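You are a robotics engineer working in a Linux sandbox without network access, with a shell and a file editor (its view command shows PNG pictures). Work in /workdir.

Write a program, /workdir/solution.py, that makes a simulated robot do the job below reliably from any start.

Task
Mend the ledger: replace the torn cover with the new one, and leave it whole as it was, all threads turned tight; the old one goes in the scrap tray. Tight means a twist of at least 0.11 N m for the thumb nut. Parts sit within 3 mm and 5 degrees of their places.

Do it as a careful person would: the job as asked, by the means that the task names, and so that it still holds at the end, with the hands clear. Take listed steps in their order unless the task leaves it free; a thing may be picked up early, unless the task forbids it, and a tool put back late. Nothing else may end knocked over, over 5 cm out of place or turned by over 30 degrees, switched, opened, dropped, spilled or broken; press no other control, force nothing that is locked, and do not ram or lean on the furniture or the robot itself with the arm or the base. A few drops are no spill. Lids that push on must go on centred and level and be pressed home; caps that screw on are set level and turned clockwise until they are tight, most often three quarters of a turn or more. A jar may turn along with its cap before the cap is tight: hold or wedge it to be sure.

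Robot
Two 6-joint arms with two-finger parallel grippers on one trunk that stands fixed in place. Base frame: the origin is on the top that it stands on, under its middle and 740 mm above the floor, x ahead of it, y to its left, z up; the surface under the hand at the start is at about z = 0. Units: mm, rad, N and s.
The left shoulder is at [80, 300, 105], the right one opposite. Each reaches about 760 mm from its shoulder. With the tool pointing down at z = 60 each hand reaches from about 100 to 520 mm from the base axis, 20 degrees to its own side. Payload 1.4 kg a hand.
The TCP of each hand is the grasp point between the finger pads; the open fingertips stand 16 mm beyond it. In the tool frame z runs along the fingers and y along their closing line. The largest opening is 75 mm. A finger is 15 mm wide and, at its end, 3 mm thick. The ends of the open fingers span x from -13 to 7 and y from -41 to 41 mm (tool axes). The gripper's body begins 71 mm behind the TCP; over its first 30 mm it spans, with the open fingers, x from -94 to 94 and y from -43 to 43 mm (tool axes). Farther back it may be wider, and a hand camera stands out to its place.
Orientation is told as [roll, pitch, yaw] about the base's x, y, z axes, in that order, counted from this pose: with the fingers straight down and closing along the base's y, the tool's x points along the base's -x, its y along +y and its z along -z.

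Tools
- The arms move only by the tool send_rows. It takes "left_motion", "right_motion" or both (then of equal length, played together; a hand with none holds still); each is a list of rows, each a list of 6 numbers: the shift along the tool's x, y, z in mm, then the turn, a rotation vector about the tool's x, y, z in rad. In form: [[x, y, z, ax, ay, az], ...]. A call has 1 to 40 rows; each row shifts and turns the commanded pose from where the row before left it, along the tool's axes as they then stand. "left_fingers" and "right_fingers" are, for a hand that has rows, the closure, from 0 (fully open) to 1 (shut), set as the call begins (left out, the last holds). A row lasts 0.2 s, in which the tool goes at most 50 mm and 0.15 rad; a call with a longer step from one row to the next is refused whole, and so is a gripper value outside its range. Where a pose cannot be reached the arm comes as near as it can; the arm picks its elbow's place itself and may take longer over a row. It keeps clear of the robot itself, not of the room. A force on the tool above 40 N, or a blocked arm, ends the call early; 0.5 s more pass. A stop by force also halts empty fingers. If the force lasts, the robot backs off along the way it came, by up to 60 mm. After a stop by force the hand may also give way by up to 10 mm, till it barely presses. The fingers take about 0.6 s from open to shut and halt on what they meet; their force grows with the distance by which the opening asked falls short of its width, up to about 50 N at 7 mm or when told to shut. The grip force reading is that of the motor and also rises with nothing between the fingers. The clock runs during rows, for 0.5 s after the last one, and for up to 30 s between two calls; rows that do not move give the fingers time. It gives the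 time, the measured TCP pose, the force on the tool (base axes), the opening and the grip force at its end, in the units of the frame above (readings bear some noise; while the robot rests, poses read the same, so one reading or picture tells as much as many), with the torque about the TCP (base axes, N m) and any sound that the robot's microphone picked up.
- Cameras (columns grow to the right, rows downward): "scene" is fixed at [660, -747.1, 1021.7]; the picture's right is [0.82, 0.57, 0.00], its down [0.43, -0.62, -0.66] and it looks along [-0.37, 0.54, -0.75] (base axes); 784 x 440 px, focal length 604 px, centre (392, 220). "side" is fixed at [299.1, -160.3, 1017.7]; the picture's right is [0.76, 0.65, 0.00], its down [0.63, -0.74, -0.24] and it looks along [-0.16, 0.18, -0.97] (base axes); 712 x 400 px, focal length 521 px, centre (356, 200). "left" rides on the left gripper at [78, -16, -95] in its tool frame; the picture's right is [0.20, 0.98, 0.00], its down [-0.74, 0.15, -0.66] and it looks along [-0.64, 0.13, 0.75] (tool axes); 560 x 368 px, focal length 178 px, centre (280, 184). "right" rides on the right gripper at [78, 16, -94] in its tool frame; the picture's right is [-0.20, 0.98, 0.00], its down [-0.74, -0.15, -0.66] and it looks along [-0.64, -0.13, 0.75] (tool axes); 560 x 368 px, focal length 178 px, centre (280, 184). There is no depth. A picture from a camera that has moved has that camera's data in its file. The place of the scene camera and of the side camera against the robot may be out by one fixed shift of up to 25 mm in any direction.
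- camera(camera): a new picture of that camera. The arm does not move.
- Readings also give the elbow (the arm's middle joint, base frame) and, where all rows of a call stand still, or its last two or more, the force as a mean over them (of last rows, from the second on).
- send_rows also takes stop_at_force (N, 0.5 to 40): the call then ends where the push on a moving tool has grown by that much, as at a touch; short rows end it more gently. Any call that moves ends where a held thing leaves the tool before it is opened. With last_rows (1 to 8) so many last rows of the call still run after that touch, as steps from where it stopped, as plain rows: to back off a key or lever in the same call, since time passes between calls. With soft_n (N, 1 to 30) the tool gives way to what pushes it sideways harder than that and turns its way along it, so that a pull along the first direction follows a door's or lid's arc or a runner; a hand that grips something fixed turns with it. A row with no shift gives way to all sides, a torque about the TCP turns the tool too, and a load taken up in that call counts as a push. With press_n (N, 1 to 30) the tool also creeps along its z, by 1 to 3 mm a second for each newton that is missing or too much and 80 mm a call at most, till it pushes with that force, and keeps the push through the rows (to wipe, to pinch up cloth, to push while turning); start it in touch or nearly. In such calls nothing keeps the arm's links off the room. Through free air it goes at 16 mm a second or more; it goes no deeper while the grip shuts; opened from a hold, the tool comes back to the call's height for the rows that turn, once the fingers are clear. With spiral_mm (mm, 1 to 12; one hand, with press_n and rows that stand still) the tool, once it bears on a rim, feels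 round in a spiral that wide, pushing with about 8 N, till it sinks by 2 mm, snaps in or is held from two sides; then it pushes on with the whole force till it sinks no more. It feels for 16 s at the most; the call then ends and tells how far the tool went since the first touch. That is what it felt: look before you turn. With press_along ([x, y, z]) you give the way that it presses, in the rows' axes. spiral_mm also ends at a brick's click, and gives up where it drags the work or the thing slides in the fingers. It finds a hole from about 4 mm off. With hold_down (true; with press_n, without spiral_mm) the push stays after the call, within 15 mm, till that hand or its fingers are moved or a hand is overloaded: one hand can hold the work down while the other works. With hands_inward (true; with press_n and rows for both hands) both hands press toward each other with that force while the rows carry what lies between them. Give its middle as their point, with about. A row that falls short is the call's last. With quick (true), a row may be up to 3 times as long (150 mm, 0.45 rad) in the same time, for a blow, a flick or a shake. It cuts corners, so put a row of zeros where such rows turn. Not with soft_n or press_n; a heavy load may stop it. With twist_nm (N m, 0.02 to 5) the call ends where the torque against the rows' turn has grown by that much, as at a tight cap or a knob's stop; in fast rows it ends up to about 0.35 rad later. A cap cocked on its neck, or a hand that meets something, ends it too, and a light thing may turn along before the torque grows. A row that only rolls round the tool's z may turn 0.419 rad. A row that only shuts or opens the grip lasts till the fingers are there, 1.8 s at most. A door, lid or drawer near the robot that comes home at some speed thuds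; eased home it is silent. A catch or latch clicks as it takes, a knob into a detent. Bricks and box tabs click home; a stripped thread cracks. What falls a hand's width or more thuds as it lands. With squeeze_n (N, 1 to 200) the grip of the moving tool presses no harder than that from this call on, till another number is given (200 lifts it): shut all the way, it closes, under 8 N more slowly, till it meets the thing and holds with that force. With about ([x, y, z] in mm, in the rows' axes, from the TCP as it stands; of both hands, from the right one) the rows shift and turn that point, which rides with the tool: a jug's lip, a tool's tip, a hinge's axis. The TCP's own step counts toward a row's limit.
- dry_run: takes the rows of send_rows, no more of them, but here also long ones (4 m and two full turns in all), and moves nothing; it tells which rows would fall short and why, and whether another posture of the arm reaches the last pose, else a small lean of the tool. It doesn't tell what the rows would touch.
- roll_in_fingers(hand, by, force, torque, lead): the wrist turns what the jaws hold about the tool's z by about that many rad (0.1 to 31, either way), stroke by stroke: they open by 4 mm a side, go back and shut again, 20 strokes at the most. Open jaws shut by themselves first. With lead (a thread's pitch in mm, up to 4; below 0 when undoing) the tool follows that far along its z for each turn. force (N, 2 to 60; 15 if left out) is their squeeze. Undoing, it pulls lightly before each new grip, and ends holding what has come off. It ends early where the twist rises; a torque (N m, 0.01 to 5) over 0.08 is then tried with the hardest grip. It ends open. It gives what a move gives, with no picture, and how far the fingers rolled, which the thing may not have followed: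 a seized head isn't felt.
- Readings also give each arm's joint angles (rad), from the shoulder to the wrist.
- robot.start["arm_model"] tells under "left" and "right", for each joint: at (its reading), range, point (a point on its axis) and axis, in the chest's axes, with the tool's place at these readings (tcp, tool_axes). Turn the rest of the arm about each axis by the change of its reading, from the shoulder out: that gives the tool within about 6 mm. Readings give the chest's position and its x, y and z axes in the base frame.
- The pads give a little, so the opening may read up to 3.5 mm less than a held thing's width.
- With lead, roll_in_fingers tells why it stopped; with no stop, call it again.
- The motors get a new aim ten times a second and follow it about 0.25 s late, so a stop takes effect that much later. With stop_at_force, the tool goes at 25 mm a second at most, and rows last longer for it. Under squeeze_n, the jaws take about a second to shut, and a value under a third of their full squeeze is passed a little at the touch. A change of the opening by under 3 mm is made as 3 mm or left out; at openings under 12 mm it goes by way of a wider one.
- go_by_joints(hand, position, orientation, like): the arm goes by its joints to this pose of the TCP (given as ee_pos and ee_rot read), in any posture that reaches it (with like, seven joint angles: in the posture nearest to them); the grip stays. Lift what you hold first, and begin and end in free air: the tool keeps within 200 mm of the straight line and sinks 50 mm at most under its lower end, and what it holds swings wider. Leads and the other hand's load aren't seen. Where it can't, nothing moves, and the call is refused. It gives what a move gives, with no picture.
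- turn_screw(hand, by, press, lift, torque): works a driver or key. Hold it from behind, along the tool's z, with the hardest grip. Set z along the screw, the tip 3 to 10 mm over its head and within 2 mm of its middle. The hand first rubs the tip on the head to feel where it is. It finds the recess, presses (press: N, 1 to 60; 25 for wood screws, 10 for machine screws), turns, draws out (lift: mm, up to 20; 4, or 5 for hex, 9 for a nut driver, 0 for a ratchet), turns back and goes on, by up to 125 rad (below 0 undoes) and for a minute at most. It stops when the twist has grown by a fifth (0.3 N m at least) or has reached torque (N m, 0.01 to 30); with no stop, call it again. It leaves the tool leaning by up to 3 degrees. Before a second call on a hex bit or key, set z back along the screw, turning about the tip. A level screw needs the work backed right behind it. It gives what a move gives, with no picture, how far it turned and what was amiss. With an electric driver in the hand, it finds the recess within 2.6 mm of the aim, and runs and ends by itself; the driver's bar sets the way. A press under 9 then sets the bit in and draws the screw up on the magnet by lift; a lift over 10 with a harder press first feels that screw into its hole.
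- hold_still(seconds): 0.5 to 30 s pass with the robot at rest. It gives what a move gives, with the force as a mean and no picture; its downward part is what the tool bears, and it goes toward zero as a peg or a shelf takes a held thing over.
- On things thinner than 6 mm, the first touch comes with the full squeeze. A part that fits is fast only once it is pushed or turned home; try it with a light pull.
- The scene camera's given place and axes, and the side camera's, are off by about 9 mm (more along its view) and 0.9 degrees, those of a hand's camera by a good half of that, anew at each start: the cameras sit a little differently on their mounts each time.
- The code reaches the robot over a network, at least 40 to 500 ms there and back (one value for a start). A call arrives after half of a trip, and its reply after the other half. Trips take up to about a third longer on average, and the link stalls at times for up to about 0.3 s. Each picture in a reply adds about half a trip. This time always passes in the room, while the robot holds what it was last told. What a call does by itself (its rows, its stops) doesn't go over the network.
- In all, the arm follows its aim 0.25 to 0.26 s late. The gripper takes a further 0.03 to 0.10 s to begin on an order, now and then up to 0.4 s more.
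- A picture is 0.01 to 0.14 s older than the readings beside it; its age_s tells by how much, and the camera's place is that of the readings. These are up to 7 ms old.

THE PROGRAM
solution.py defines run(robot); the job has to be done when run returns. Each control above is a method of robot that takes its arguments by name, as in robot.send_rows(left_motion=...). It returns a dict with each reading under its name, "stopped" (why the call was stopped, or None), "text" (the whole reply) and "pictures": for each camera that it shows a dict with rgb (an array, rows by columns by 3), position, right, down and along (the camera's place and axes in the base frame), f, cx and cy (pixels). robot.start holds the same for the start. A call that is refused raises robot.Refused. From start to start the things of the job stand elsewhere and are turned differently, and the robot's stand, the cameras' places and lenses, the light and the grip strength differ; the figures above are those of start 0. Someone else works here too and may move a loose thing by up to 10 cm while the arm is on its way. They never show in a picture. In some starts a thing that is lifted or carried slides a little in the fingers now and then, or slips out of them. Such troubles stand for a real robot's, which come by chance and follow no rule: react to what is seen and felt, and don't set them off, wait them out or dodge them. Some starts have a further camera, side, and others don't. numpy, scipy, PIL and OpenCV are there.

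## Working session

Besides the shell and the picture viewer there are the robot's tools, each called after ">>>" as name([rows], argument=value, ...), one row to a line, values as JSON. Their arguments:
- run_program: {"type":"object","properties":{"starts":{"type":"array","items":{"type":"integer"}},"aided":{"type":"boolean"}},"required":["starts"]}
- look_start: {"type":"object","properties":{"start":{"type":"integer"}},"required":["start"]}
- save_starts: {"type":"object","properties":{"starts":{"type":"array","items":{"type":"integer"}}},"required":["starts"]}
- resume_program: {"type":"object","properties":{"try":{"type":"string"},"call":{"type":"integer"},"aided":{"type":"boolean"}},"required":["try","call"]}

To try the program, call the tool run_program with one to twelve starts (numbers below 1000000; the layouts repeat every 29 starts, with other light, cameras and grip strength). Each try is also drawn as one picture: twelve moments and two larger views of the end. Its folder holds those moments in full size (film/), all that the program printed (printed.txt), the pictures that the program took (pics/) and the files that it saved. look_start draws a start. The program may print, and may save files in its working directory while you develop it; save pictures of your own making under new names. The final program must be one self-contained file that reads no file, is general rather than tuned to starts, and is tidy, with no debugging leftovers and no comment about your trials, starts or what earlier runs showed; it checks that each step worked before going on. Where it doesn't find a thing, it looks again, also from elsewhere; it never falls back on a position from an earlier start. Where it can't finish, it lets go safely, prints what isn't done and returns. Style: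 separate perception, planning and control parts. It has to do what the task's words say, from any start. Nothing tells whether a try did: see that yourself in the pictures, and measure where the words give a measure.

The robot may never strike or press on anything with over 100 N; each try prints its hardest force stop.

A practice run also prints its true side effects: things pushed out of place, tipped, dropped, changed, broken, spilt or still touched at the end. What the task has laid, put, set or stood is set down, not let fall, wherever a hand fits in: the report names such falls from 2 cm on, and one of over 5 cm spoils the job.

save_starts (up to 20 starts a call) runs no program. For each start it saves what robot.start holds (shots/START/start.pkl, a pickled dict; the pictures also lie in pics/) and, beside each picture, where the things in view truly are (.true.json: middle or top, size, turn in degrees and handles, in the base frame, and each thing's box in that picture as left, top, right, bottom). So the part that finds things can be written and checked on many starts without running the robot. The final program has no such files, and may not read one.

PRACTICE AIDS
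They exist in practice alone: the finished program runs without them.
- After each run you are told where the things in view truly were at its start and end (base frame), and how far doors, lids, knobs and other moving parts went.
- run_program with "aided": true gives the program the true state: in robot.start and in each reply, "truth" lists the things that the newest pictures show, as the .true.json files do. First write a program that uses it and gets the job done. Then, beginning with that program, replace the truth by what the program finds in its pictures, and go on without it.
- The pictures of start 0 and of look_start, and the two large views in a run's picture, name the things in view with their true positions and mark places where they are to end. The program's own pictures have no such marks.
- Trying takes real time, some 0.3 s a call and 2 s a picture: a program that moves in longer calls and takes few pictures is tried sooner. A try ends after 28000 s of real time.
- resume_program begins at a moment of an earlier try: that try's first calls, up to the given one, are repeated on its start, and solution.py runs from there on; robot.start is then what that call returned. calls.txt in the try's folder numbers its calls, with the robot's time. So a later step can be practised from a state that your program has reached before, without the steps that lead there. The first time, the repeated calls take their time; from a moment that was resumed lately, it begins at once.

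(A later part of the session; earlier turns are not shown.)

```bash
cd /workdir && cat src/i_control.py
```

```text
# =====================================================================================
# Control
# =====================================================================================

class Trouble(Exception):
    """A step did not work; whoever catches this may look again and try anew."""


class Arm:
    """Moves one arm by true poses, and keeps what its readings tell."""

    BACKLASH = np.radians([0.12, 0.03, 0.0, 0.0, 0.045, 0.05])

    def __init__(self, robot, side, world):
        self.robot, self.side, self.world, self.calibration = robot, side, world, world.calibration
        self.chain, self.reach = self.calibration.chains[side], Reach(side, self.calibration)
        self.command = read_pose(robot.start, side)
        self.stated_mount = inverse(self.command) @ Picture(robot.start["pictures"][side]).pose
        self.motors = self.chain.solve(self.command, self.chain.zero)
        self.slack, self.trim = np.zeros(6), np.zeros(6)
        self.held = None
        self.hold = self.first_hold = None      # the held thing in the tool's axes: now, and as taken
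        self.is_parked, self.was_stopped = False, False
        self.note(robot.start)

    def note_pose(self, read, guess):
        motors = self.chain.solve(read, guess)
        if motors is not None:
            self.slack = np.clip(self.slack + motors - self.motors, -self.BACKLASH, self.BACKLASH)
            self.motors = motors
        self.read, self.angles = read, self.motors - self.slack

    def note(self, reply):
        self.joints = list(reply[self.side + "_joint angles"])
        self.note_pose(read_pose(reply, self.side), np.array(self.joints)[Chain.JOINTS])
        self.opening = reply[self.side + "_gripper_width"]
        self.force = np.array(reply.get(self.side + "_mean force", reply[self.side + "_contact_force"]))
        self.moment = np.array(reply[self.side + "_moment"])

    @property
    def pose(self):
        return self.calibration.tool(self.side, self.angles)

    def view(self):
        data = self.robot.camera(camera=self.side)["pictures"][self.side]
        self.note_pose(Picture(data).pose @ inverse(self.stated_mount), self.motors)
        return View(data, self.side, self.angles, self.opening, self.calibration)

    def command_for(self, pose):
        angles = self.calibration.angles(self.side, pose)
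        if angles is None:
            raise Trouble(f"the {self.side} arm does not reach {pose[:3, 3].round()}")
        return self.chain.forward(np.clip(angles + self.trim, *(self.chain.limits + (0.004, -0.004)).T))

    def send(self, commands, stride=25.0, wait=0, rest=0, opening=None, **options):
        """Plays rows through these commanded poses; tells whether something stopped them."""
        poses, pace = [self.command] * (wait + 1), 0.36 if options.get("quick") else 0.145
        for command in commands:
            first, step = poses[-1], twist_of(inverse(poses[-1]) @ command)
            count = int(max(np.linalg.norm(step[:3]) / stride, np.linalg.norm(step[3:]) / pace)) + 1
            poses += [blend(first, command, (k + 1) / count) for k in range(count)]
        poses += [poses[-1]] * rest
        if opening is not None:
            options[self.side + "_fingers"] = float(1 - opening / FULL_OPENING)
        self.is_parked = False
        for first in range(0, len(poses) - 1, 40):
            part = poses[first:first + 41]
            rows = [twist_of(inverse(a) @ b).tolist() for a, b in zip(part, part[1:])]
            try:
                reply = self.robot.send_rows(**{self.side + "_motion": rows}, **options)
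            except self.robot.Refused as refusal:
                raise Trouble(f"a move of the {self.side} arm was refused: {refusal}") from None
            self.note(reply)
            self.command = self.where_stopped(part, reply["stopped"]) if reply["stopped"] else part[-1]
            self.was_stopped |= bool(reply["stopped"])
            if self.held is not None and self.opening < 12:
                raise Trouble(f"the {self.let_go(astray=True).name} slipped from the {self.side} hand")
            if reply["stopped"]:
                return True
        return False

    def where_stopped(self, poses, reason):
        """A stop leaves the command at the tool, or on the rows' line as far as the tool got."""
        def miss(pose):
            return np.linalg.norm(twist_of(inverse(pose) @ self.read) * (1, 1, 1, 100, 100, 100))

        if "line" not in reason:
            return self.read.copy()
        return min((blend(a, b, share) for a, b in zip(poses, poses[1:])
                    for share in np.linspace(0, 1, 6)), key=miss)

    def follow(self, poses, **options):
        return self.send([self.command_for(pose) for pose in poses], **options)

    def glide(self, poses, **options):
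        """Follows poses through free air and comes to rest."""
        was_stopped = self.follow(poses, rest=2, **options)
        lag = twist_of(inverse(self.command) @ self.read)
        if was_stopped or np.linalg.norm(lag[:3]) > 25 or np.linalg.norm(lag[3:]) > 0.12:
            self.command, self.trim = self.read.copy(), np.zeros(6)
            raise Trouble(f"the {self.side} arm did not get where it was sent")

    def reset_command(self):
        """In free air: makes the read pose the commanded one, whatever stops have made of that."""
        turn = Rotation.from_matrix((self.read @ POINT_DOWN)[:3, :3]).as_euler("xyz")
        try:
            reply = self.robot.go_by_joints(hand=self.side, position=self.read[:3, 3].tolist(),
                                            orientation=turn.tolist(), like=self.joints)
        except self.robot.Refused:
            return
        self.command, self.trim, self.was_stopped = self.read.copy(), np.zeros(6), False
        self.note(reply)

    def miss(self, pose):
        return twist_of(inverse(pose) @ self.pose)

    def settle(self, pose, tolerance=0.7, tries=5):
        """Trims the command till the tool rests at the pose, for the joints lag behind it."""
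        for _ in range(tries):
            miss = self.miss(pose)
            if np.linalg.norm(miss[:3]) < tolerance and np.linalg.norm(miss[3:]) < tolerance / 90:
                break
            commanded = self.chain.solve(self.command, self.motors)
            self.trim = np.clip(commanded - self.angles, -0.06, 0.06)
            self.follow([pose], stride=3, rest=1)

    def shut(self, squeeze):
        """Shuts the fingers; tells whether they met something as wide as a nut or a cover's bar."""
        self.send([], rest=6, opening=0, squeeze_n=squeeze)
        return 19 < self.opening < 30

    def open(self, opening):
        self.send([], rest=4, opening=opening)

    def take(self, thing, hold):
        self.held, self.hold, self.first_hold = thing, hold, hold
        thing.pose, thing.landmark, thing.astray = None, None, False

    def check_hold(self):
        """Looks how the held thing sits in the hand; gives the view with the thing masked."""
        view = self.view()
        guess = self.first_hold if self.held in self.world.nuts else self.hold
        seen = self.world.sight_held(view, self.held, guess)
        if seen is not None:
            self.hold = seen
        return view

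    def let_go(self, astray=False):
        """Books the held thing as lying where it is now."""
        thing, self.held = self.held, None
        thing.pose, thing.astray = self.pose @ self.hold, astray
        return thing

    def feel(self, pose, force, stride=2.0):
        """Goes slowly toward a pose; tells whether it met something on the way."""
        return self.follow([pose], stride=stride, stop_at_force=force)


class NutTurner:
    """One hand that turns the nut on one post, stroke by stroke, and keeps count of its height."""

    SQUEEZE, HARDEST = 40, 200
    GUARD = 0.11                # a stroke ends where the twist grows by so many N m
    AIM, PROOF = 0.20, 0.15     # N m beyond the friction: what is tried for, and what counts as tight

    def __init__(self, arm, post, sweep):
        self.arm, self.world, self.post, self.sweep = arm, arm.world, post, sweep
        self.most_strokes = int(2 * (NUT_FREE - NUT_SEAT) / THREAD_LEAD / (sweep.high - sweep.low))
        self.frictions = []     # the twists read at the ends of free clockwise strokes
        self.droop = 0.0        # how far under its command the tool comes to rest

    @property
    def height(self):
        height = self.world.nut_heights[self.post]
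        return NUT_FREE if height is None else height

    @property
    def yaw(self):
        middle = (self.sweep.low + self.sweep.high) / 2
        return middle + wrap(tool_yaw(self.arm.pose) - middle)

    def grip(self, yaw, lift=0.0):
        """The tool's pose with the nut between the fingers, whose tips stay clear of the cover's bar."""
        x, y, _ = self.world.post_place(self.post)
        if self.arm.held:
            return down_pose((x, y, self.height + lift), yaw) @ make_pose(-self.arm.hold[:3, 3])
        return down_pose((x, y, max(self.height, NUT_SEAT + 2.5) + NUT_GRIP + lift), yaw)

    def note_height(self, height):
        self.world.note_nut(self.post, float(np.clip(height, NUT_SEAT, NUT_FREE)))

    def yaws_to(self, yaw, pace):
        return np.linspace(self.yaw, yaw, int(abs(yaw - self.yaw) / pace) + 2)[1:]

    def check_centred(self):
        if np.linalg.norm(self.arm.miss(self.grip(self.yaw))[:2]) > 7:
            raise Trouble("the hand was pushed off the nut's middle")

    def swing(self, yaw):
        """Opens the fingers and takes them round the nut to this yaw, a little above their grip."""
        poses = [self.grip(step, self.droop + 4) for step in (self.yaw, *self.yaws_to(yaw, 0.34))]
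        self.arm.glide(poses + [self.grip(yaw, self.droop)], quick=True,
                       wait=2 if self.arm.opening < 35 else 0, opening=NUT_OPENING)
        self.check_centred()

    def look(self):
        """Finds the ledger anew, for it creeps; gives the nut's height as seen, which corrects the count."""
        if abs(self.yaw - self.sweep.view) > 0.3 or self.arm.opening < 35:
            self.swing(self.sweep.view)
        view = self.arm.view()
        if not self.world.sight(view, self.world.cover):
            raise Trouble("the ledger is not where it was")
        seen = self.world.sight_nut_on_post(view, self.post)
        if seen is not None and abs(seen - self.height) > 2.5:
            self.note_height((seen + self.height) / 2)
        return seen

    def turn(self, yaw, press=0.0, is_guarded=True):
        """Grips the nut and turns it toward this yaw; tells whether a rising twist ended that."""
        arm, first = self.arm, self.yaw
        poses = [self.grip(step, (step - first) * THREAD_LEAD + self.droop - press)
                 for step in self.yaws_to(yaw, 0.14)]
        force = dict(squeeze_n=self.SQUEEZE, twist_nm=self.GUARD) if is_guarded else dict(squeeze_n=self.HARDEST)
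        was_stopped = arm.follow(poses, wait=5 if arm.opening > 30 else 0, rest=1, opening=0, **force)
        self.world.cover.landmark = None
        if not 19 < arm.opening < 28:
            raise Trouble("the fingers lost the nut")
        self.check_centred()
        rise = (self.yaw - first) * THREAD_LEAD
        if arm.held is None:
            self.droop = float(np.clip(self.droop + 0.6 * arm.miss(self.grip(self.yaw, rise))[2], -3, 5))
        self.note_height(self.height + rise)
        return was_stopped

    def comes_up(self):
        """Pulls lightly at the gripped nut; tells whether it came off its post."""
        arm, base, start = self.arm, self.arm.command, self.arm.pose[2, 3]
        for lift in range(5, 24, 3):
            arm.send([shift(z=lift) @ base], stride=2.5, rest=3)
            rise = arm.pose[2, 3] - start
            if arm.force[2] < (-3.5 if rise < 2.5 else -6):
                break
            if rise > 5:
                return True
        arm.send([base], stride=3)
        return False

    def undo(self):
        """Turns the nut off its thread, and ends with it lifted in the fingers."""
        is_tight = self.height < NUT_FREE - 0.2
        for count in range(self.most_strokes):
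            if count % 3 == 2:
                self.look()
            self.swing(self.sweep.low)
            is_stuck = self.turn(self.sweep.high, is_guarded=not is_tight)
            is_tight = is_stuck and self.height < NUT_SEAT + 3
            underside = np.clip(self.arm.pose[2, 3] - self.height, NUT_GRIP - 3, NUT_GRIP + 3)
            if (self.height > NUT_FREE - 1 or is_stuck and not is_tight) and self.comes_up():
                self.world.note_nut(self.post, None)
                self.arm.take(self.world.nuts[self.post], shift(z=underside) @ POINT_DOWN)
                return
        raise Trouble("the nut does not come off")

    def start_thread(self):
        """Sets the held nut on the post and gives it its first stroke; tells whether it took."""
        arm, high = self.arm, self.sweep.high
        arm.glide([self.grip(step, 15) for step in self.yaws_to(high, 0.14)] + [self.grip(high, 7)], stride=4)
        arm.check_hold()
        arm.settle(self.grip(high, 3), 0.4, 8)
        arm.follow([self.grip(high, -3)], stride=1, rest=1)
        arm.trim = np.zeros(6)
        self.turn(self.sweep.low, press=3)
        arm.follow([self.grip(self.yaw)], stride=2)
        if self.comes_up():
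            self.world.note_nut(self.post, None)
            return False
        arm.held = None
        return True

    def tighten(self):
        """Turns the nut down till it bears the twist; tells whether that is on its seat."""
        for count in range(self.most_strokes):
            if count % 3 == 2:
                self.look()
            self.swing(self.sweep.high)
            if not self.turn(self.sweep.low + 0.3):
                self.frictions.append(self.arm.moment[2])
            elif self.wind_up() > self.PROOF:
                seen = self.look()
                return (self.height if seen is None else seen) < NUT_SEAT + 3.8
        raise Trouble("the nut does not get tight")

    def wind_up(self):
        """Turns on in small steps with the hardest grip; gives the twist that the nut has borne."""
        friction = max(0.02, np.median(self.frictions or [0.04]))
        self.arm.shut(self.HARDEST)
        twists, borne = [], 0.0
        while borne < self.AIM and len(twists) < 14 and self.yaw > self.sweep.low:
            self.arm.send([self.arm.command @ flat_pose(0, 0, 0, 0.025)], rest=2)
            twists.append(self.arm.moment[2] - friction)
            if len(twists) >= 3:
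                borne = max(borne, np.median(twists[-3:]))
        return float(borne)
```

```bash
cd /workdir && cat src/j_task.py
```

```text
# =====================================================================================
# The job
# =====================================================================================

class Hands:
    """The two arms with their cameras: going somewhere, finding a thing, carrying it."""

    def __init__(self, robot):
        self.robot = robot
        chains = {side: Chain(robot.start, side) for side in ("left", "right")}
        self.calibration = Calibration(robot.start, chains)
        self.world = World(self.calibration)
        self.arms = {side: Arm(robot, side, self.world) for side in chains}
        self.reaches = [arm.reach for arm in self.arms.values()]
        self.is_surveyed = False
        self.practised = set()

    def survey(self):
        """Maps the table, finds the big things, and learns from them where the hands truly are."""
        world, views = self.world, []
        for side in self.arms:
            fingers = fit_outline(fingers_outline(side), Picture(self.robot.start["pictures"][side]),
                                  inverse(self.calibration.mount(side)), (4.5, 2.7, 4.5) + (0.005,) * 3)
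            if fingers.share > 0.6:
                self.calibration.add(side, None, fingers)
        for arm in self.arms.values():
            for pose in survey_poses(arm.reach):
                self.travel(arm, pose)
                views.append(arm.view())
                for cover in (world.torn, world.new):
                    world.sight(views[-1], cover)
            self.park(arm)
        for view in views:
            world.note_table(view)
            if view.side == "left" or world.tray.pose is None:
                world.sight(view, world.tray)
        for thing in (world.torn, world.new, world.tray):
            if thing.pose is None:
                self.find(thing)
        self.is_surveyed = True

    def use(self, side):
        """The arm of this side, once the other one is out of its way."""
        for arm in self.arms.values():
            if arm.side != side:
                self.park(arm)
        return self.arms[side]

    def park(self, arm):
        if not arm.is_parked:
            self.travel(arm, arm.reach.home)
            arm.is_parked = True

    def rise(self, arm, z=HOVER):
        angles = highest_over(arm.reach, arm.pose, z) if arm.pose[2, 3] < z - 6 else None
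        if angles is not None:
            arm.glide([self.calibration.tool(arm.side, angles)], stride=10)

    def travel(self, arm, goal, opening=None):
        self.rise(arm)
        if arm.was_stopped and arm.pose[2, 3] > 65:
            arm.reset_command()
        poses = route(arm.reach, arm.angles, goal, self.world.terrain(), max(arm.opening, opening or 0))
        if poses is None:
            raise Trouble(f"the {arm.side} hand has no clear way to {goal[:3, 3].round()}")
        arm.trim = np.zeros(6)
        arm.glide(poses, stride=35, opening=opening)

    def look(self, arm, thing):
        view = arm.view()
        is_seen = self.world.sight(view, thing)
        self.world.note_table(view)
        return is_seen

    def inspect(self, thing, point, sides=None, views=1):
        """Goes to look at a place till the thing has been seen so many times."""
        seen = 0
        nearest = min(self.reaches, key=lambda reach: np.linalg.norm(reach.chain.foot - point))
        for side in sides or [nearest.side]:
            arm = self.use(side)
            for tries, pose in enumerate(viewing_poses(arm.reach, point, self.world.terrain())):
                try:
                    self.travel(arm, pose)
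                except Trouble:
                    continue
                seen += self.look(arm, thing)
                if seen >= views or tries - seen >= 1:
                    break
        return seen > 0

    def find(self, thing):
        """Looks where the thing was, then where the fixed cameras show its colour, then everywhere."""
        if thing.pose is not None and self.inspect(thing, thing.pose[:3, 3]):
            return
        for arm in self.arms.values():
            self.park(arm)
        for camera in self.robot.start["pictures"].keys() & {"scene", "side"}:
            picture = Picture(self.robot.camera(camera=camera)["pictures"][camera])
            for place in rough_places(picture, thing, thing.level, count=3):
                if self.world.terrain().is_open(place[:3, 3]) and self.inspect(thing, place[:3, 3]):
                    return
        for side in self.arms:
            arm = self.use(side)
            for pose in survey_poses(arm.reach):
                self.travel(arm, pose)
                if self.look(arm, thing):
                    self.inspect(thing, thing.pose[:3, 3])
                    return
        raise Trouble(f"the {thing.name} is nowhere to be seen")

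    def practise(self, side, cover):
        """Before an arm first touches anything, it looks at a cover from several sides."""
        if side not in self.practised:
            if not self.inspect(cover, apply(cover.pose, (30, 0, 0)), [side], views=5):
                self.find(cover)
            self.practised.add(side)

    def close_in(self, arm, thing, grip_for, opening):
        """Brings the open fingers round a thing, looking on the way whether it is still there."""
        def check(leeway):
            aim = grip_for()
            if not self.look(arm, thing) or distance(aim, grip_for()) > leeway:
                raise Trouble(f"the {thing.name} is not where it was")
            return distance(aim, grip_for())

        self.travel(arm, hover_over(arm.reach, grip_for()), opening)
        if arm.pose[2, 3] > grip_for()[2, 3] + 34:
            arm.glide([shift(z=26) @ grip_for()], stride=12)
        if check(25) > 3:
            arm.glide([shift(z=22) @ grip_for()], stride=10)
        arm.glide([shift(z=7) @ grip_for()], stride=6)
        check(4)
        arm.settle(shift(z=3.5) @ grip_for(), 1.0, 4)
        arm.follow([grip_for()], stride=2, rest=1)
        if arm.pose[2, 3] > grip_for()[2, 3] + 2:
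            arm.feel(shift(z=-2) @ grip_for(), 4)

    def pick(self, arm, thing, grip_for, opening, squeeze):
        self.close_in(arm, thing, grip_for, opening)
        if not arm.shut(squeeze):
            raise Trouble(f"the fingers did not close on the {thing.name}")
        if thing in self.world.nuts:
            thing.pose = flat_pose(*thing.pose[:3, 3], tool_yaw(arm.pose))
        hold = inverse(arm.pose) @ thing.pose
        if thing in self.world.nuts:
            hold[1, 3] = 0
        elif not thing.astray:
            thing.refuge = thing.pose @ shift(-26 if thing.on_ledger else 0)
        arm.take(thing, hold)

    def carry(self, arm, goal):
        """Lifts the held thing and takes it low over the table to above the goal."""
        def path():
            for least_ease in (Reach.STRICT, Reach.LENIENT, 2 * Reach.LENIENT):
                poses = carry_path(arm.reach, arm.held, arm.hold, start, goal, terrain, least_ease)
                if poses is not None:
                    return poses
            raise Trouble(f"there is no way to carry the {arm.held.name}")

        start, terrain = arm.pose @ arm.hold, self.world.terrain()
        start = flattened(start, start[2, 3])
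        arm.trim = np.zeros(6)
        arm.glide([shift(z=3) @ path()[0]], stride=4)
        arm.check_hold()
        poses = path()
        arm.settle(poses[0], 2.5, 2)
        arm.glide(poses, stride=20)
        return arm.check_hold()

    def approach(self, arm, target, place_for):
        """Carries the held thing to a place by its target, and finds the target anew from there."""
        for _ in range(3):
            before = target.pose
            if not self.world.sight(self.carry(arm, place_for()), target, arm.held not in self.world.nuts):
                break
            if distance(before, target.pose) < 20:
                return
        raise Trouble(f"the {target.name} is not where it was")

    def set_down(self, arm, goal, opening):
        """Lowers the held thing till it bears on what is at the goal's height, and leaves it there."""
        tool = goal @ inverse(arm.hold)
        if arm.pose[2, 3] > tool[2, 3] + 16 and arm.feel(shift(z=8) @ tool, 9, stride=5):
            raise Trouble(f"something is in the way of the {arm.held.name}")
        arm.settle(shift(z=6) @ tool, 2.0, 3)
        for _ in range(2):
            arm.feel(shift(z=-5) @ tool, 4)
            if arm.pose[2, 3] < tool[2, 3] + 2:
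                break
        thing = arm.let_go()
        thing.level = goal[2, 3]
        thing.pose = flattened(thing.pose, thing.level)
        arm.open(opening)
        self.rise(arm)
        if not self.look(arm, thing):
            thing.astray = True
            raise Trouble(f"the {thing.name} does not lie as it was put")

    def put_aside(self, arm, taker=None):
        """Puts a held cover back, or a held nut on the table where the taker's hand can get it."""
        world, thing, start = self.world, arm.held, arm.pose @ arm.hold
        if thing in world.nuts:
            goal = nut_rest(arm.reach, (taker or arm).reach, thing, arm.hold, start, world.terrain(),
                            world.new.pose[:2, 3])
        else:
            goal = thing.refuge
        if goal is None:
            raise Trouble(f"there is no room for the {thing.name}")
        self.carry(arm, goal)
        self.set_down(arm, goal, 42)

    def clear_hands(self):
        """Leaves both hands empty, open and lifted; what one holds is first set down."""
        for arm in self.arms.values():
            if arm.held is not None:
                try:
                    self.put_aside(arm)
                except Trouble as trouble:
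                    print(trouble)
            if arm.held is not None:
                arm.feel(shift(z=-(arm.pose @ arm.hold)[2, 3] - 4) @ arm.pose, 6)
                arm.let_go(astray=True)
            if not arm.is_parked:
                arm.open(max(42, arm.opening))
                self.rise(arm)
        for thing in self.world.placed():
            if thing.astray:
                self.world.note_fall(thing)


class Job(Hands):
    """Mending the ledger. Each step starts from what is known now, so it can be tried again."""

    WIGGLE = ((0, 0, 0), (0, 5, 0), (0, -5, 0), (0, 0, 0), (4, 0, 0), (-4, 0, 0), (0, 0, 0),
              (0, 0, 0.03), (0, 0, -0.03), (0, 0, 0))

    def __init__(self, robot):
        super().__init__(robot)
        self.tight, self.crossed = set(), set()     # posts
        self.is_checked = False

    def turner_at(self, post):
        sweep = plan_sweep(self.reaches, self.world.cover, post, self.world.terrain())
        if sweep is None:
            raise Trouble("no hand has room to turn the nut")
        if sweep.side not in self.practised:
            self.practise(sweep.side, self.world.cover)
            return self.turner_at(post)
        return NutTurner(self.use(sweep.side), post, sweep)

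    def reach_round_nut(self, post):
        """Puts the open fingers round the nut on this post."""
        turner = self.turner_at(post)
        self.close_in(turner.arm, self.world.cover, lambda: turner.grip(turner.sweep.view), NUT_OPENING)
        turner.arm.trim = np.zeros(6)
        if turner.look() is None and not turner.arm.shut(turner.SQUEEZE):
            nut = self.world.nuts[post]
            nut.pose, nut.astray = shift(*self.world.post_place(post)), True
            self.world.note_nut(post, None)
            raise Trouble("the nut is not on its post")
        return turner

    def take_nut_off(self, post):
        turner = self.reach_round_nut(post)
        turner.undo()
        self.crossed.discard(post)
        self.put_aside(turner.arm)

    def pick_nut(self, nut, arms):
        """Picks a loose nut up with the first of these arms that can; gives that arm."""
        terrain = self.world.terrain(nut)
        for least_ease, arm in itertools.product((0.05, Reach.LENIENT), arms):
            for grip in nut_grips(arm.reach, nut.pose[:3, 3], terrain, least_ease):
                if can_get_to(arm.reach, grip, self.world.terrain()):
                    self.practise(arm.side, self.world.new)
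                    self.pick(self.use(arm.side), nut, lambda: down_pose(
                        nut.pose[:3, 3] + (0, 0, NUT_GRIP), tool_yaw(grip)), NUT_OPENING, 30)
                    return arm
        raise Trouble("no hand can take the thumb nut")

    def fetch_fallen_nut(self, post):
        """Takes a nut that has fallen to a good place on the table, unless it is back on its post."""
        world, nut = self.world, self.world.nuts[post]
        if np.linalg.norm(nut.pose[:2, 3] - world.post_place(post)[:2]) < 6:
            nut.pose, nut.astray = None, False
            world.note_nut(post, NUT_FREE)
        else:
            self.put_aside(self.pick_nut(nut, self.arms.values()))

    def bring_cover(self, cover, goals):
        """Picks the cover up with a hand that can take it to one of the goals; gives that arm and move.

        If need be, the other hand first sets it down within this one's reach.
        """
        for _ in range(5):
            move = plan_cover_move(self.reaches, cover, goals, self.world.terrain(cover))
            if move is None:
                raise Trouble(f"no hand can bring the {cover.name} to its place")
            if move.side not in self.practised:
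                self.practise(move.side, cover)
                continue
            arm = self.use(move.side)
            self.pick(arm, cover, lambda: cover.pose @ move.grip, 46, 45)
            dress_cover(cover)
            if move.is_last:
                return arm, move
            self.carry(arm, move.goal)
            self.set_down(arm, move.goal, 40)
        raise Trouble(f"the {cover.name} gets no nearer to its place")

    def scrap_torn_cover(self):
        world = self.world

        def goals():
            return [world.tray.pose @ flat_pose(0, 0, TRAY_FLOOR, turn) @ shift(x=-4) for turn in (0, np.pi)]

        def goal():
            return min(goals(), key=lambda goal: abs(wrap(yaw_of(goal) - yaw_of(move.goal))))

        self.find(world.tray)
        arm, move = self.bring_cover(world.torn, goals())
        self.approach(arm, world.tray, lambda: peek_pose(arm.held, goal(), move.grip, world.terrain()))
        arm.glide([flattened(goal(), TRAY_HEIGHT + CLEARANCE) @ inverse(arm.hold)], stride=12)
        self.set_down(arm, goal(), 36)
        if not world.is_scrapped():
            raise Trouble("the torn cover does not lie in the tray")

    def fit_new_cover(self):
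        world, cover = self.world, self.world.new

        def goal():
            return flattened(world.ledger.pose, PAGES_HEIGHT)

        self.find(world.ledger)
        arm, move = self.bring_cover(cover, [goal()])
        for _ in range(3):
            self.approach(arm, world.ledger, lambda: peek_pose(arm.held, goal(), move.grip, world.terrain()))
            if self.seat_cover(arm):
                break
        else:
            raise Trouble("the new cover does not go onto the posts")
        arm.let_go().pose = goal()
        world.note_on_ledger(cover)
        arm.open(40)
        self.rise(arm)
        if not (self.look(arm, cover) or self.inspect(cover, cover.pose[:3, 3], [arm.side])):
            dress_cover(cover)
            cover.astray = True
            raise Trouble("the new cover does not lie flat on the pages")

    def seat_cover(self, arm):
        """Lowers the held cover over the posts, wiggling it past their ledges; tells whether it is home."""
        def tool_at(z, x=0.0, y=0.0, turn=0.0):
            return (flattened(self.world.ledger.pose, z) @ flat_pose(BAR_MIDDLE + x, y, 0, turn)
                    @ shift(-BAR_MIDDLE) @ inverse(hold))

        hold = arm.hold
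        arm.glide([tool_at(POST_HEIGHT + 10), tool_at(POST_HEIGHT + 6)], stride=8)
        arm.check_hold()
        hold = arm.hold
        arm.settle(tool_at(POST_HEIGHT + 3), 0.5, 8)
        arm.follow([tool_at(NUT_SEAT - 1)], stride=1.5, rest=1)
        for count in range(9):
            holes = apply(arm.pose @ arm.hold, POSTS)[:, 2]
            if holes.max() < PAGES_HEIGHT + 2.5:
                arm.follow([tool_at(PAGES_HEIGHT - 8)], stride=2, rest=1)
                return True
            if count >= 3 and holes.max() > POST_HEIGHT - 3:
                break
            arm.follow([tool_at(holes.mean() - 7, *step) for step in self.WIGGLE], stride=2.5, rest=1)
            arm.check_hold()
        return False

    def put_nut_on(self, post):
        world, turner = self.world, self.turner_at(post)
        arm, sweep = turner.arm, turner.sweep
        picker = self.pick_nut(world.nuts[post], sorted(self.arms.values(), key=lambda other: other is not arm))
        if picker is not arm:
            return self.put_aside(picker, taker=arm)
        for _ in range(3):
            self.approach(arm, world.new,
                          lambda: flat_pose(*world.post_place(post)[:2], POST_HEIGHT + 16, sweep.view))
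            if turner.start_thread():
                return self.tighten_nut(post, turner)
        raise Trouble("the nut does not take on its thread")

    def tighten_nut(self, post, turner=None):
        turner = turner or self.reach_round_nut(post)
        is_seated = turner.tighten()
        (self.tight if is_seated else self.crossed).add(post)
        self.rise(turner.arm)
        if not is_seated:
            raise Trouble("the nut has jammed above its seat")

    def check_work(self):
        for thing in (self.world.tray, self.world.torn, self.world.new):
            self.find(thing)
        self.is_checked = self.world.is_scrapped()

    def next_step(self):
        """The step that is due, its arguments and the things that it relies on; None at the end."""
        world = self.world
        if not self.is_surveyed:
            return self.survey, (), []
        for post, nut in enumerate(world.nuts):
            if nut.astray:
                return self.fetch_fallen_nut, (post,), [nut]
        for post, height in enumerate(world.nut_heights):
            if height is not None and (world.torn.on_ledger or post in self.crossed):
                return self.take_nut_off, (post,), [world.cover]
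        if not world.is_scrapped():
            return self.scrap_torn_cover, (), [world.torn]
        if not world.new.on_ledger:
            return self.fit_new_cover, (), [world.new]
        for post, height in enumerate(world.nut_heights):
            if height is None:
                return self.put_nut_on, (post,), [world.new, world.nuts[post]]
            if post not in self.tight:
                return self.tighten_nut, (post,), [world.new]
        return None if self.is_checked else (self.check_work, (), [])

    def left_undone(self):
        world = self.world
        parts = (("the torn cover is not in the scrap tray", world.is_scrapped()),
                 ("the new cover is not on the ledger", world.new.on_ledger),
                 ("the thumb nuts are not both tight on the new cover", len(self.tight) == len(POSTS)))
        return [part for part, is_done in parts if not is_done]

    def mend(self):
        """Does step after step. After a trouble it clears the hands and finds the things anew."""
        failures, is_in_doubt = Counter(), False
        while max(failures.values(), default=0) < 7:
            name = "clear_hands"
            try:
                if is_in_doubt:
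                    self.clear_hands()
                if self.next_step() is None:
                    break
                step, arguments, things = self.next_step()
                name = step.__name__, arguments
                for thing in things if is_in_doubt else []:
                    self.find(thing)
                is_in_doubt = False
                step(*arguments)
            except Trouble as trouble:
                print(trouble)
                failures[name] += 1
                is_in_doubt = True

    def finish(self):
        try:
            self.clear_hands()
            for arm in self.arms.values():
                self.park(arm)
        except Trouble as trouble:
            print(trouble)
        undone = self.left_undone()
        print("Not done: " + "; ".join(undone) if undone else "The ledger is mended.")


def run(robot):
    job = Job(robot)
    try:
        job.mend()
    finally:
        job.finish()
```

```bash
cd /workdir && cat src/g_world.py src/e_search.py
```

```text
# =====================================================================================
# Perception, fourth part: keeping track of the things
# =====================================================================================

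class View(Picture):
    """A hand camera's picture, placed by the joint angles at which it was taken."""

    def __init__(self, data, side, angles, opening, calibration):
        super().__init__(data)
        self.side, self.angles, self.calibration = side, angles, calibration
        self.place()
        for body in hand_bodies(opening):
            self.hide(apply(inverse(calibration.mount(side)), body))

    def place(self):
        self.pose = self.calibration.tool(self.side, self.angles) @ self.calibration.mount(self.side)

    def masked(self, bodies):
        """A copy of the view, placed anew, with these bodies masked as well."""
        self.place()
        view = copy.copy(self)
        view.hidden = self.hidden.copy()
        for body in bodies:
            view.hide(apply(inverse(view.pose), body), grow=1)
        return view


class World:
    """What is known of the table and of the things on it."""

    def __init__(self, calibration):
        self.calibration = calibration
        self.torn, self.new = make_cover(torn=True), make_cover(torn=False)
        self.ledger, self.tray = make_ledger(), make_tray()
        self.nuts = [make_nut() for _ in POSTS]
        self.plan = Plan(5.0)
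        self.robot_solids = robot_solids([chain.foot for chain in calibration.chains.values()])
        self.green = np.zeros(self.plan.shape, bool)
        self.lain = ndimage.binary_dilation(sum(map(self.plan.footprint, self.robot_solids)), iterations=7)
        self.nut_heights = [NUT_SEAT, NUT_SEAT]     # at each post; None while it has no nut
        self.note_on_ledger(self.torn)

    @property
    def cover(self):
        """The cover that sits on the posts."""
        return self.new if self.new.on_ledger else self.torn

    def post_place(self, post):
        return apply(self.ledger.pose, POSTS[post])

    def is_scrapped(self):
        """Whether the torn cover lies flat within the tray's walls."""
        if self.torn.pose is None or self.torn.astray or abs(self.torn.level - TRAY_FLOOR) > 1:
            return False
        corners = np.vstack(self.torn.boxes(inverse(self.tray.pose) @ self.torn.pose))
        return bool((np.abs(corners[:, :2]) < TRAY_HALF + 3).all())

    def note_on_ledger(self, cover):
        dress_cover(cover, self.nut_heights)
        cover.level, cover.astray = PAGES_HEIGHT, False

    def note_nut(self, post, height):
        self.nut_heights[post] = height
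        self.note_on_ledger(self.cover)

    def note_fall(self, thing):
        """Books a thing that left the hand as lying on whatever is under it."""
        heights = self.terrain(thing).heights[self.plan.cells(apply(thing.pose, thing.underside()))]
        thing.level = min(float(np.median(heights)), NUT_SEAT)
        thing.pose = flattened(thing.pose, thing.level)

    def placed(self):
        things = [self.torn, self.new, self.ledger, self.tray] + self.nuts
        return [thing for thing in things if thing.pose is not None]

    def solids(self, *without):
        return [box for thing in self.placed() if thing not in without for box in thing.boxes(thing.pose)]

    def note_table(self, view):
        view.place()
        self.green |= self.plan.tinted(view, 0.0, ["green"])[0] > 0

    def terrain(self, *without):
        """The terrain without these things. Once the table is mapped, what lies on it adds to the map."""
        for thing in self.placed() if self.green.any() else []:
            if not thing.astray:
                self.lain |= ndimage.binary_dilation(self.plan.footprint(np.vstack(thing.boxes(thing.pose))))
        return Terrain(self.plan, self.green, self.lain, self.robot_solids + self.solids(*without))

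    def sight(self, view, thing, loaded=False):
        """Finds the thing in the view, where it was or wherever its colour shows, and notes its pose.

        A loaded arm sags more than the calibration knows, so nothing is learnt from its views.
        """
        view = view.masked(self.in_the_way(thing))
        fits = [] if thing.pose is None else [self.fit(view, thing, thing.pose, 3, loaded)]
        if not (fits and self.bears_out(fits[0], view, thing)):
            turns = [0] if thing in self.nuts else [0, np.pi]
            changes = [flat_pose(0, 0, 0, turn) for turn in turns]
            if thing is self.tray:
                changes = [shift(x, y) for x in (-14, 0, 14) for y in (-14, 0, 14)]
            fits += [self.fit(view, thing, place @ change, 15, loaded)
                     for place in rough_places(view, thing, thing.level) for change in changes]
            fits = [fit for fit in fits if self.is_credible(fit, view, thing)]
        if not fits:
            return False

        def merit(fit):
            is_turned = thing.pose is not None and (view.pose @ fit.pose)[:3, 0] @ thing.pose[:3, 0] < 0
            return fit.merit * (0.85 if is_turned else 1.0)

        best = max(fits, key=merit)
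        is_clear = best.matched > 60 and best.share > 0.85 and best.is_firm and best.range < 440
        if is_clear and thing in (self.torn, self.new) and not (loaded or thing.astray):
            self.learn(view, thing, best)
        pose = view.pose @ best.pose
        thing.pose = pose if thing.astray else flattened(pose, thing.level)
        if thing.on_ledger:
            self.ledger.pose = flattened(pose, 0)
        return True

    def fit(self, view, thing, guess, leeway, loaded):
        doubt = self.calibration.doubt(view.side, view.angles, guess)
        spread = 1.5 * doubt + (leeway, leeway, 0, 0, 0, leeway / 100)
        if loaded:
            spread += (0, 0, 1.0, 0.003, 0.003, 0)
        if thing.astray:
            slant = 0 if thing in self.nuts else 0.15
            spread += (leeway, leeway, 20, slant, slant, 0)
        stage = 0 if spread[:3].max() > 7 else 1
        return fit_outline(thing.outline, view, inverse(view.pose) @ guess, spread, stage)

    def in_the_way(self, thing):
        """The corners of those solids of other things that stand higher than this one lies."""
        return [box for box in self.solids(thing) if box[:, 2].max() > thing.level + thing.face + 1]

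    def bears_out(self, fit, view, thing):
        """Whether a fit leaves no doubt that the thing is where it was."""
        if fit.share > 0.9 and self.is_credible(fit, view, thing):
            return True
        return (fit.share > 0.86 and fit.matched > 0.7 * thing.least_edges and not thing.astray
                and distance(view.pose @ fit.pose, thing.pose) < 5)

    def is_credible(self, fit, view, thing):
        """It takes most of the edges; no nut is where the other one is, and nothing is in the air."""
        pose = view.pose @ fit.pose
        least_share = 0.65 if thing.astray and fit.matched > 80 else 0.8
        if fit.matched < thing.least_edges or fit.share < least_share or fit.range > 490 or not fit.is_firm:
            return False
        taken = [nut.pose for nut in self.nuts if nut is not thing and nut.pose is not None]
        if thing in self.nuts and any(distance(pose, other) < 18 for other in taken):
            return False
        return not thing.astray or -8 < pose[2, 3] < POST_HEIGHT + 8

    def learn(self, view, cover, fit):
        """Hands a sighting to the calibration; a cover that has moved becomes a new landmark."""
        seen = view.pose @ fit.pose
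        if cover.landmark is not None:
            miss = twist_of(inverse(self.calibration.landmarks[cover.landmark]) @ seen)
            limit = 4 * self.calibration.doubt(view.side, view.angles, seen) + 2
            if (np.abs(miss[:2]) > limit[:2]).any() or abs(miss[5]) > 0.15:
                cover.landmark = None
        if cover.landmark is None:
            cover.landmark = self.calibration.new_landmark(flattened(seen, cover.level))
        self.calibration.add(view.side, view.angles, fit, cover.landmark)
        view.place()

    def sight_held(self, view, thing, hold):
        """The pose in the tool's axes of a thing that is in the hand, or None; it is then masked."""
        mount = self.calibration.mount(view.side)
        if thing in self.nuts:
            spreads = [(0.5, 0.3, 1.5, 1e-3, 1e-3, 1e-3), (3, 1, 5, 1e-3, 1e-3, 1e-3)]
        else:
            spreads = [(2, 4, 3, 0.04, 0.04, 0.01), (6, 12, 20, 0.15, 0.25, 0.02)]
        seen = None
        for stage, spread in zip((1, 0), spreads):
            fit = fit_outline(thing.outline, view, inverse(mount) @ hold, spread, stage)
            if fit.share > 0.62 and fit.matched > 0.7 * thing.least_edges:
                seen = hold = mount @ fit.pose
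                break
        for box in thing.boxes(inverse(mount) @ hold):
            view.hide(box, grow=3)
        return seen

    def sight_nut_on_post(self, view, post):
        """The height of the underside of the nut on this post, or None if none is seen there."""
        view.place()
        fits = [fit_outline(nut_outline(), view,
                            inverse(view.pose) @ shift(*self.post_place(post)[:2], height),
                            (0.5, 0.5, 4, 0.004, 0.004, 1e-3), 1) for height in (NUT_SEAT, NUT_FREE)]
        fit = max(fits, key=lambda fit: fit.merit)
        return (view.pose @ fit.pose)[2, 3] if fit.share > 0.7 and fit.matched > 7 else None


# =====================================================================================
# Perception, second part: colours on a plan of the table
# =====================================================================================

class Plan:
    """A grid over all of the table that the arms can work on; rows go with x, columns with y."""

    LOW, HIGH = np.array([-40.0, -660.0]), np.array([640.0, 660.0])

    def __init__(self, cell):
        self.cell = cell
        axes = [np.arange(low, high, cell) for low, high in zip(self.LOW, self.HIGH)]
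        self.places = np.stack(np.meshgrid(*axes, indexing="ij"), -1)
        self.shape = self.places.shape[:2]

    def cells(self, points):
        cells = np.round((np.asarray(points)[..., :2] - self.LOW) / self.cell).astype(int)
        return tuple(np.moveaxis(np.clip(cells, 0, np.array(self.shape) - 1), -1, 0))

    def footprint(self, corners):
        mask = np.zeros(self.shape, np.uint8)
        cells = ((corners[:, :2] - self.LOW) / self.cell)[:, ::-1]
        cv2.fillConvexPoly(mask, cv2.convexHull(np.round(cells * 16).astype(np.int32)), 1, shift=4)
        return mask > 0

    def tinted(self, picture, z, tints):
        """For each tint, the cells that show it if what the picture shows lies at height z."""
        points = np.concatenate([self.places, np.full((*self.shape, 1), z)], -1)
        seen = apply(inverse(picture.pose), points)
        steep = np.linalg.norm(seen, axis=-1) < 3.2 * (picture.pose[2, 3] - z)
        pixels = picture.project(seen).astype(np.float32)
        chroma = cv2.remap(picture.chroma, pixels[..., 0], pixels[..., 1], cv2.INTER_LINEAR)
        shown = picture.shows(seen) & steep
        return [(shown & has_tint(chroma, tint)).astype(np.float32) for tint in tints]


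def has_tint(chroma, tint):
    wanted, leeway = TINTS[tint]
    if tint in ("grey", "white"):
        return np.linalg.norm(chroma - wanted, axis=-1) < leeway
    ratio = (chroma[..., 0] + 1j * chroma[..., 1]) / complex(*wanted)
    return (np.abs(np.angle(ratio)) < leeway) & (np.abs(ratio) > 0.6)


def rough_places(picture, thing, level, count=2):
    """Poses at which a patch of the thing's colour and size stands out from the table."""
    is_round = thing.half[0] == thing.half[1]
    plan = Plan(2.5 if is_round else 6.0)
    own, table = plan.tinted(picture, level + thing.face, (thing.tint, "green"))
    reach = int(np.linalg.norm(thing.half) / plan.cell) + 6
    offsets = np.moveaxis(np.mgrid[-reach:reach + 1, -reach:reach + 1], 0, -1) * plan.cell
    yaws = np.radians([0] if is_round else range(0, 180, 9))
    scores = []
    for yaw in yaws:
        beyond = (np.abs(offsets @ rotation((0, 0, yaw))[:2, :2]) - thing.half).max(-1) / plan.cell
        inside, around = beyond <= 0, (beyond > 1) & (beyond <= 4)
        inside, around = (inside / inside.sum(), around / around.sum())
        scores.append(cv2.filter2D(own, -1, inside - around, borderType=cv2.BORDER_CONSTANT)
                      + cv2.filter2D(table, -1, around / 3 - inside, borderType=cv2.BORDER_CONSTANT))
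    best, best_yaw = np.max(scores, axis=0), yaws[np.argmax(scores, axis=0)]
    poses = []
    for _ in range(count):
        cell = np.unravel_index(best.argmax(), best.shape)
        if best[cell] < (0.55 if is_round else 0.25):
            break
        poses.append(flat_pose(*plan.places[cell], level, best_yaw[cell]))
        best[np.linalg.norm(plan.places - plan.places[cell], axis=-1) < 1.2 * thing.half[0] + 8] = 0
    return poses


class Terrain:
    """Heights on the table. What is neither bare table nor a known thing counts as tall."""

    TALL = 118.0

    def __init__(self, plan, green, lain, solids):
        """green: the cells seen as bare table; lain: those that a known thing covers or has covered."""
        self.plan, self.top = plan, np.zeros(plan.shape, bool)
        table = green | ndimage.binary_dilation(lain)
        if green.any():
            patches, _ = ndimage.label(table)
            self.top = plan.footprint(plan.places[patches == np.bincount(patches[table]).argmax()])
        tall = ndimage.binary_opening(self.top & ~table, iterations=3)
        self.heights = np.zeros(plan.shape)
        for corners in solids:
            cells = plan.footprint(corners)
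            self.heights[cells] = np.maximum(self.heights[cells], corners[:, 2].max())
        self.padded = ndimage.grey_dilation(self.heights, size=(5, 5))
        self.padded[ndimage.binary_dilation(tall, iterations=4) & ~lain] = self.TALL
        self.heights[ndimage.binary_dilation(tall, iterations=2) & ~lain] = self.TALL
        self.room = ndimage.distance_transform_edt(self.top & (self.heights == 0)) * plan.cell

    def is_open(self, point):
        """Whether a thing of the job could lie at this point."""
        cell = self.plan.cells(point)
        return bool(self.top[cell] and self.heights[cell] < self.TALL)

    def headroom(self, points):
        """How far the lowest of these points is over what stands under or close beside it."""
        return float((points[..., 2] - self.padded[self.plan.cells(points)]).min())

    def elbow_room(self, points):
        """How far these points are from anything that is not bare table."""
        return float(self.room[self.plan.cells(points)].min())
```

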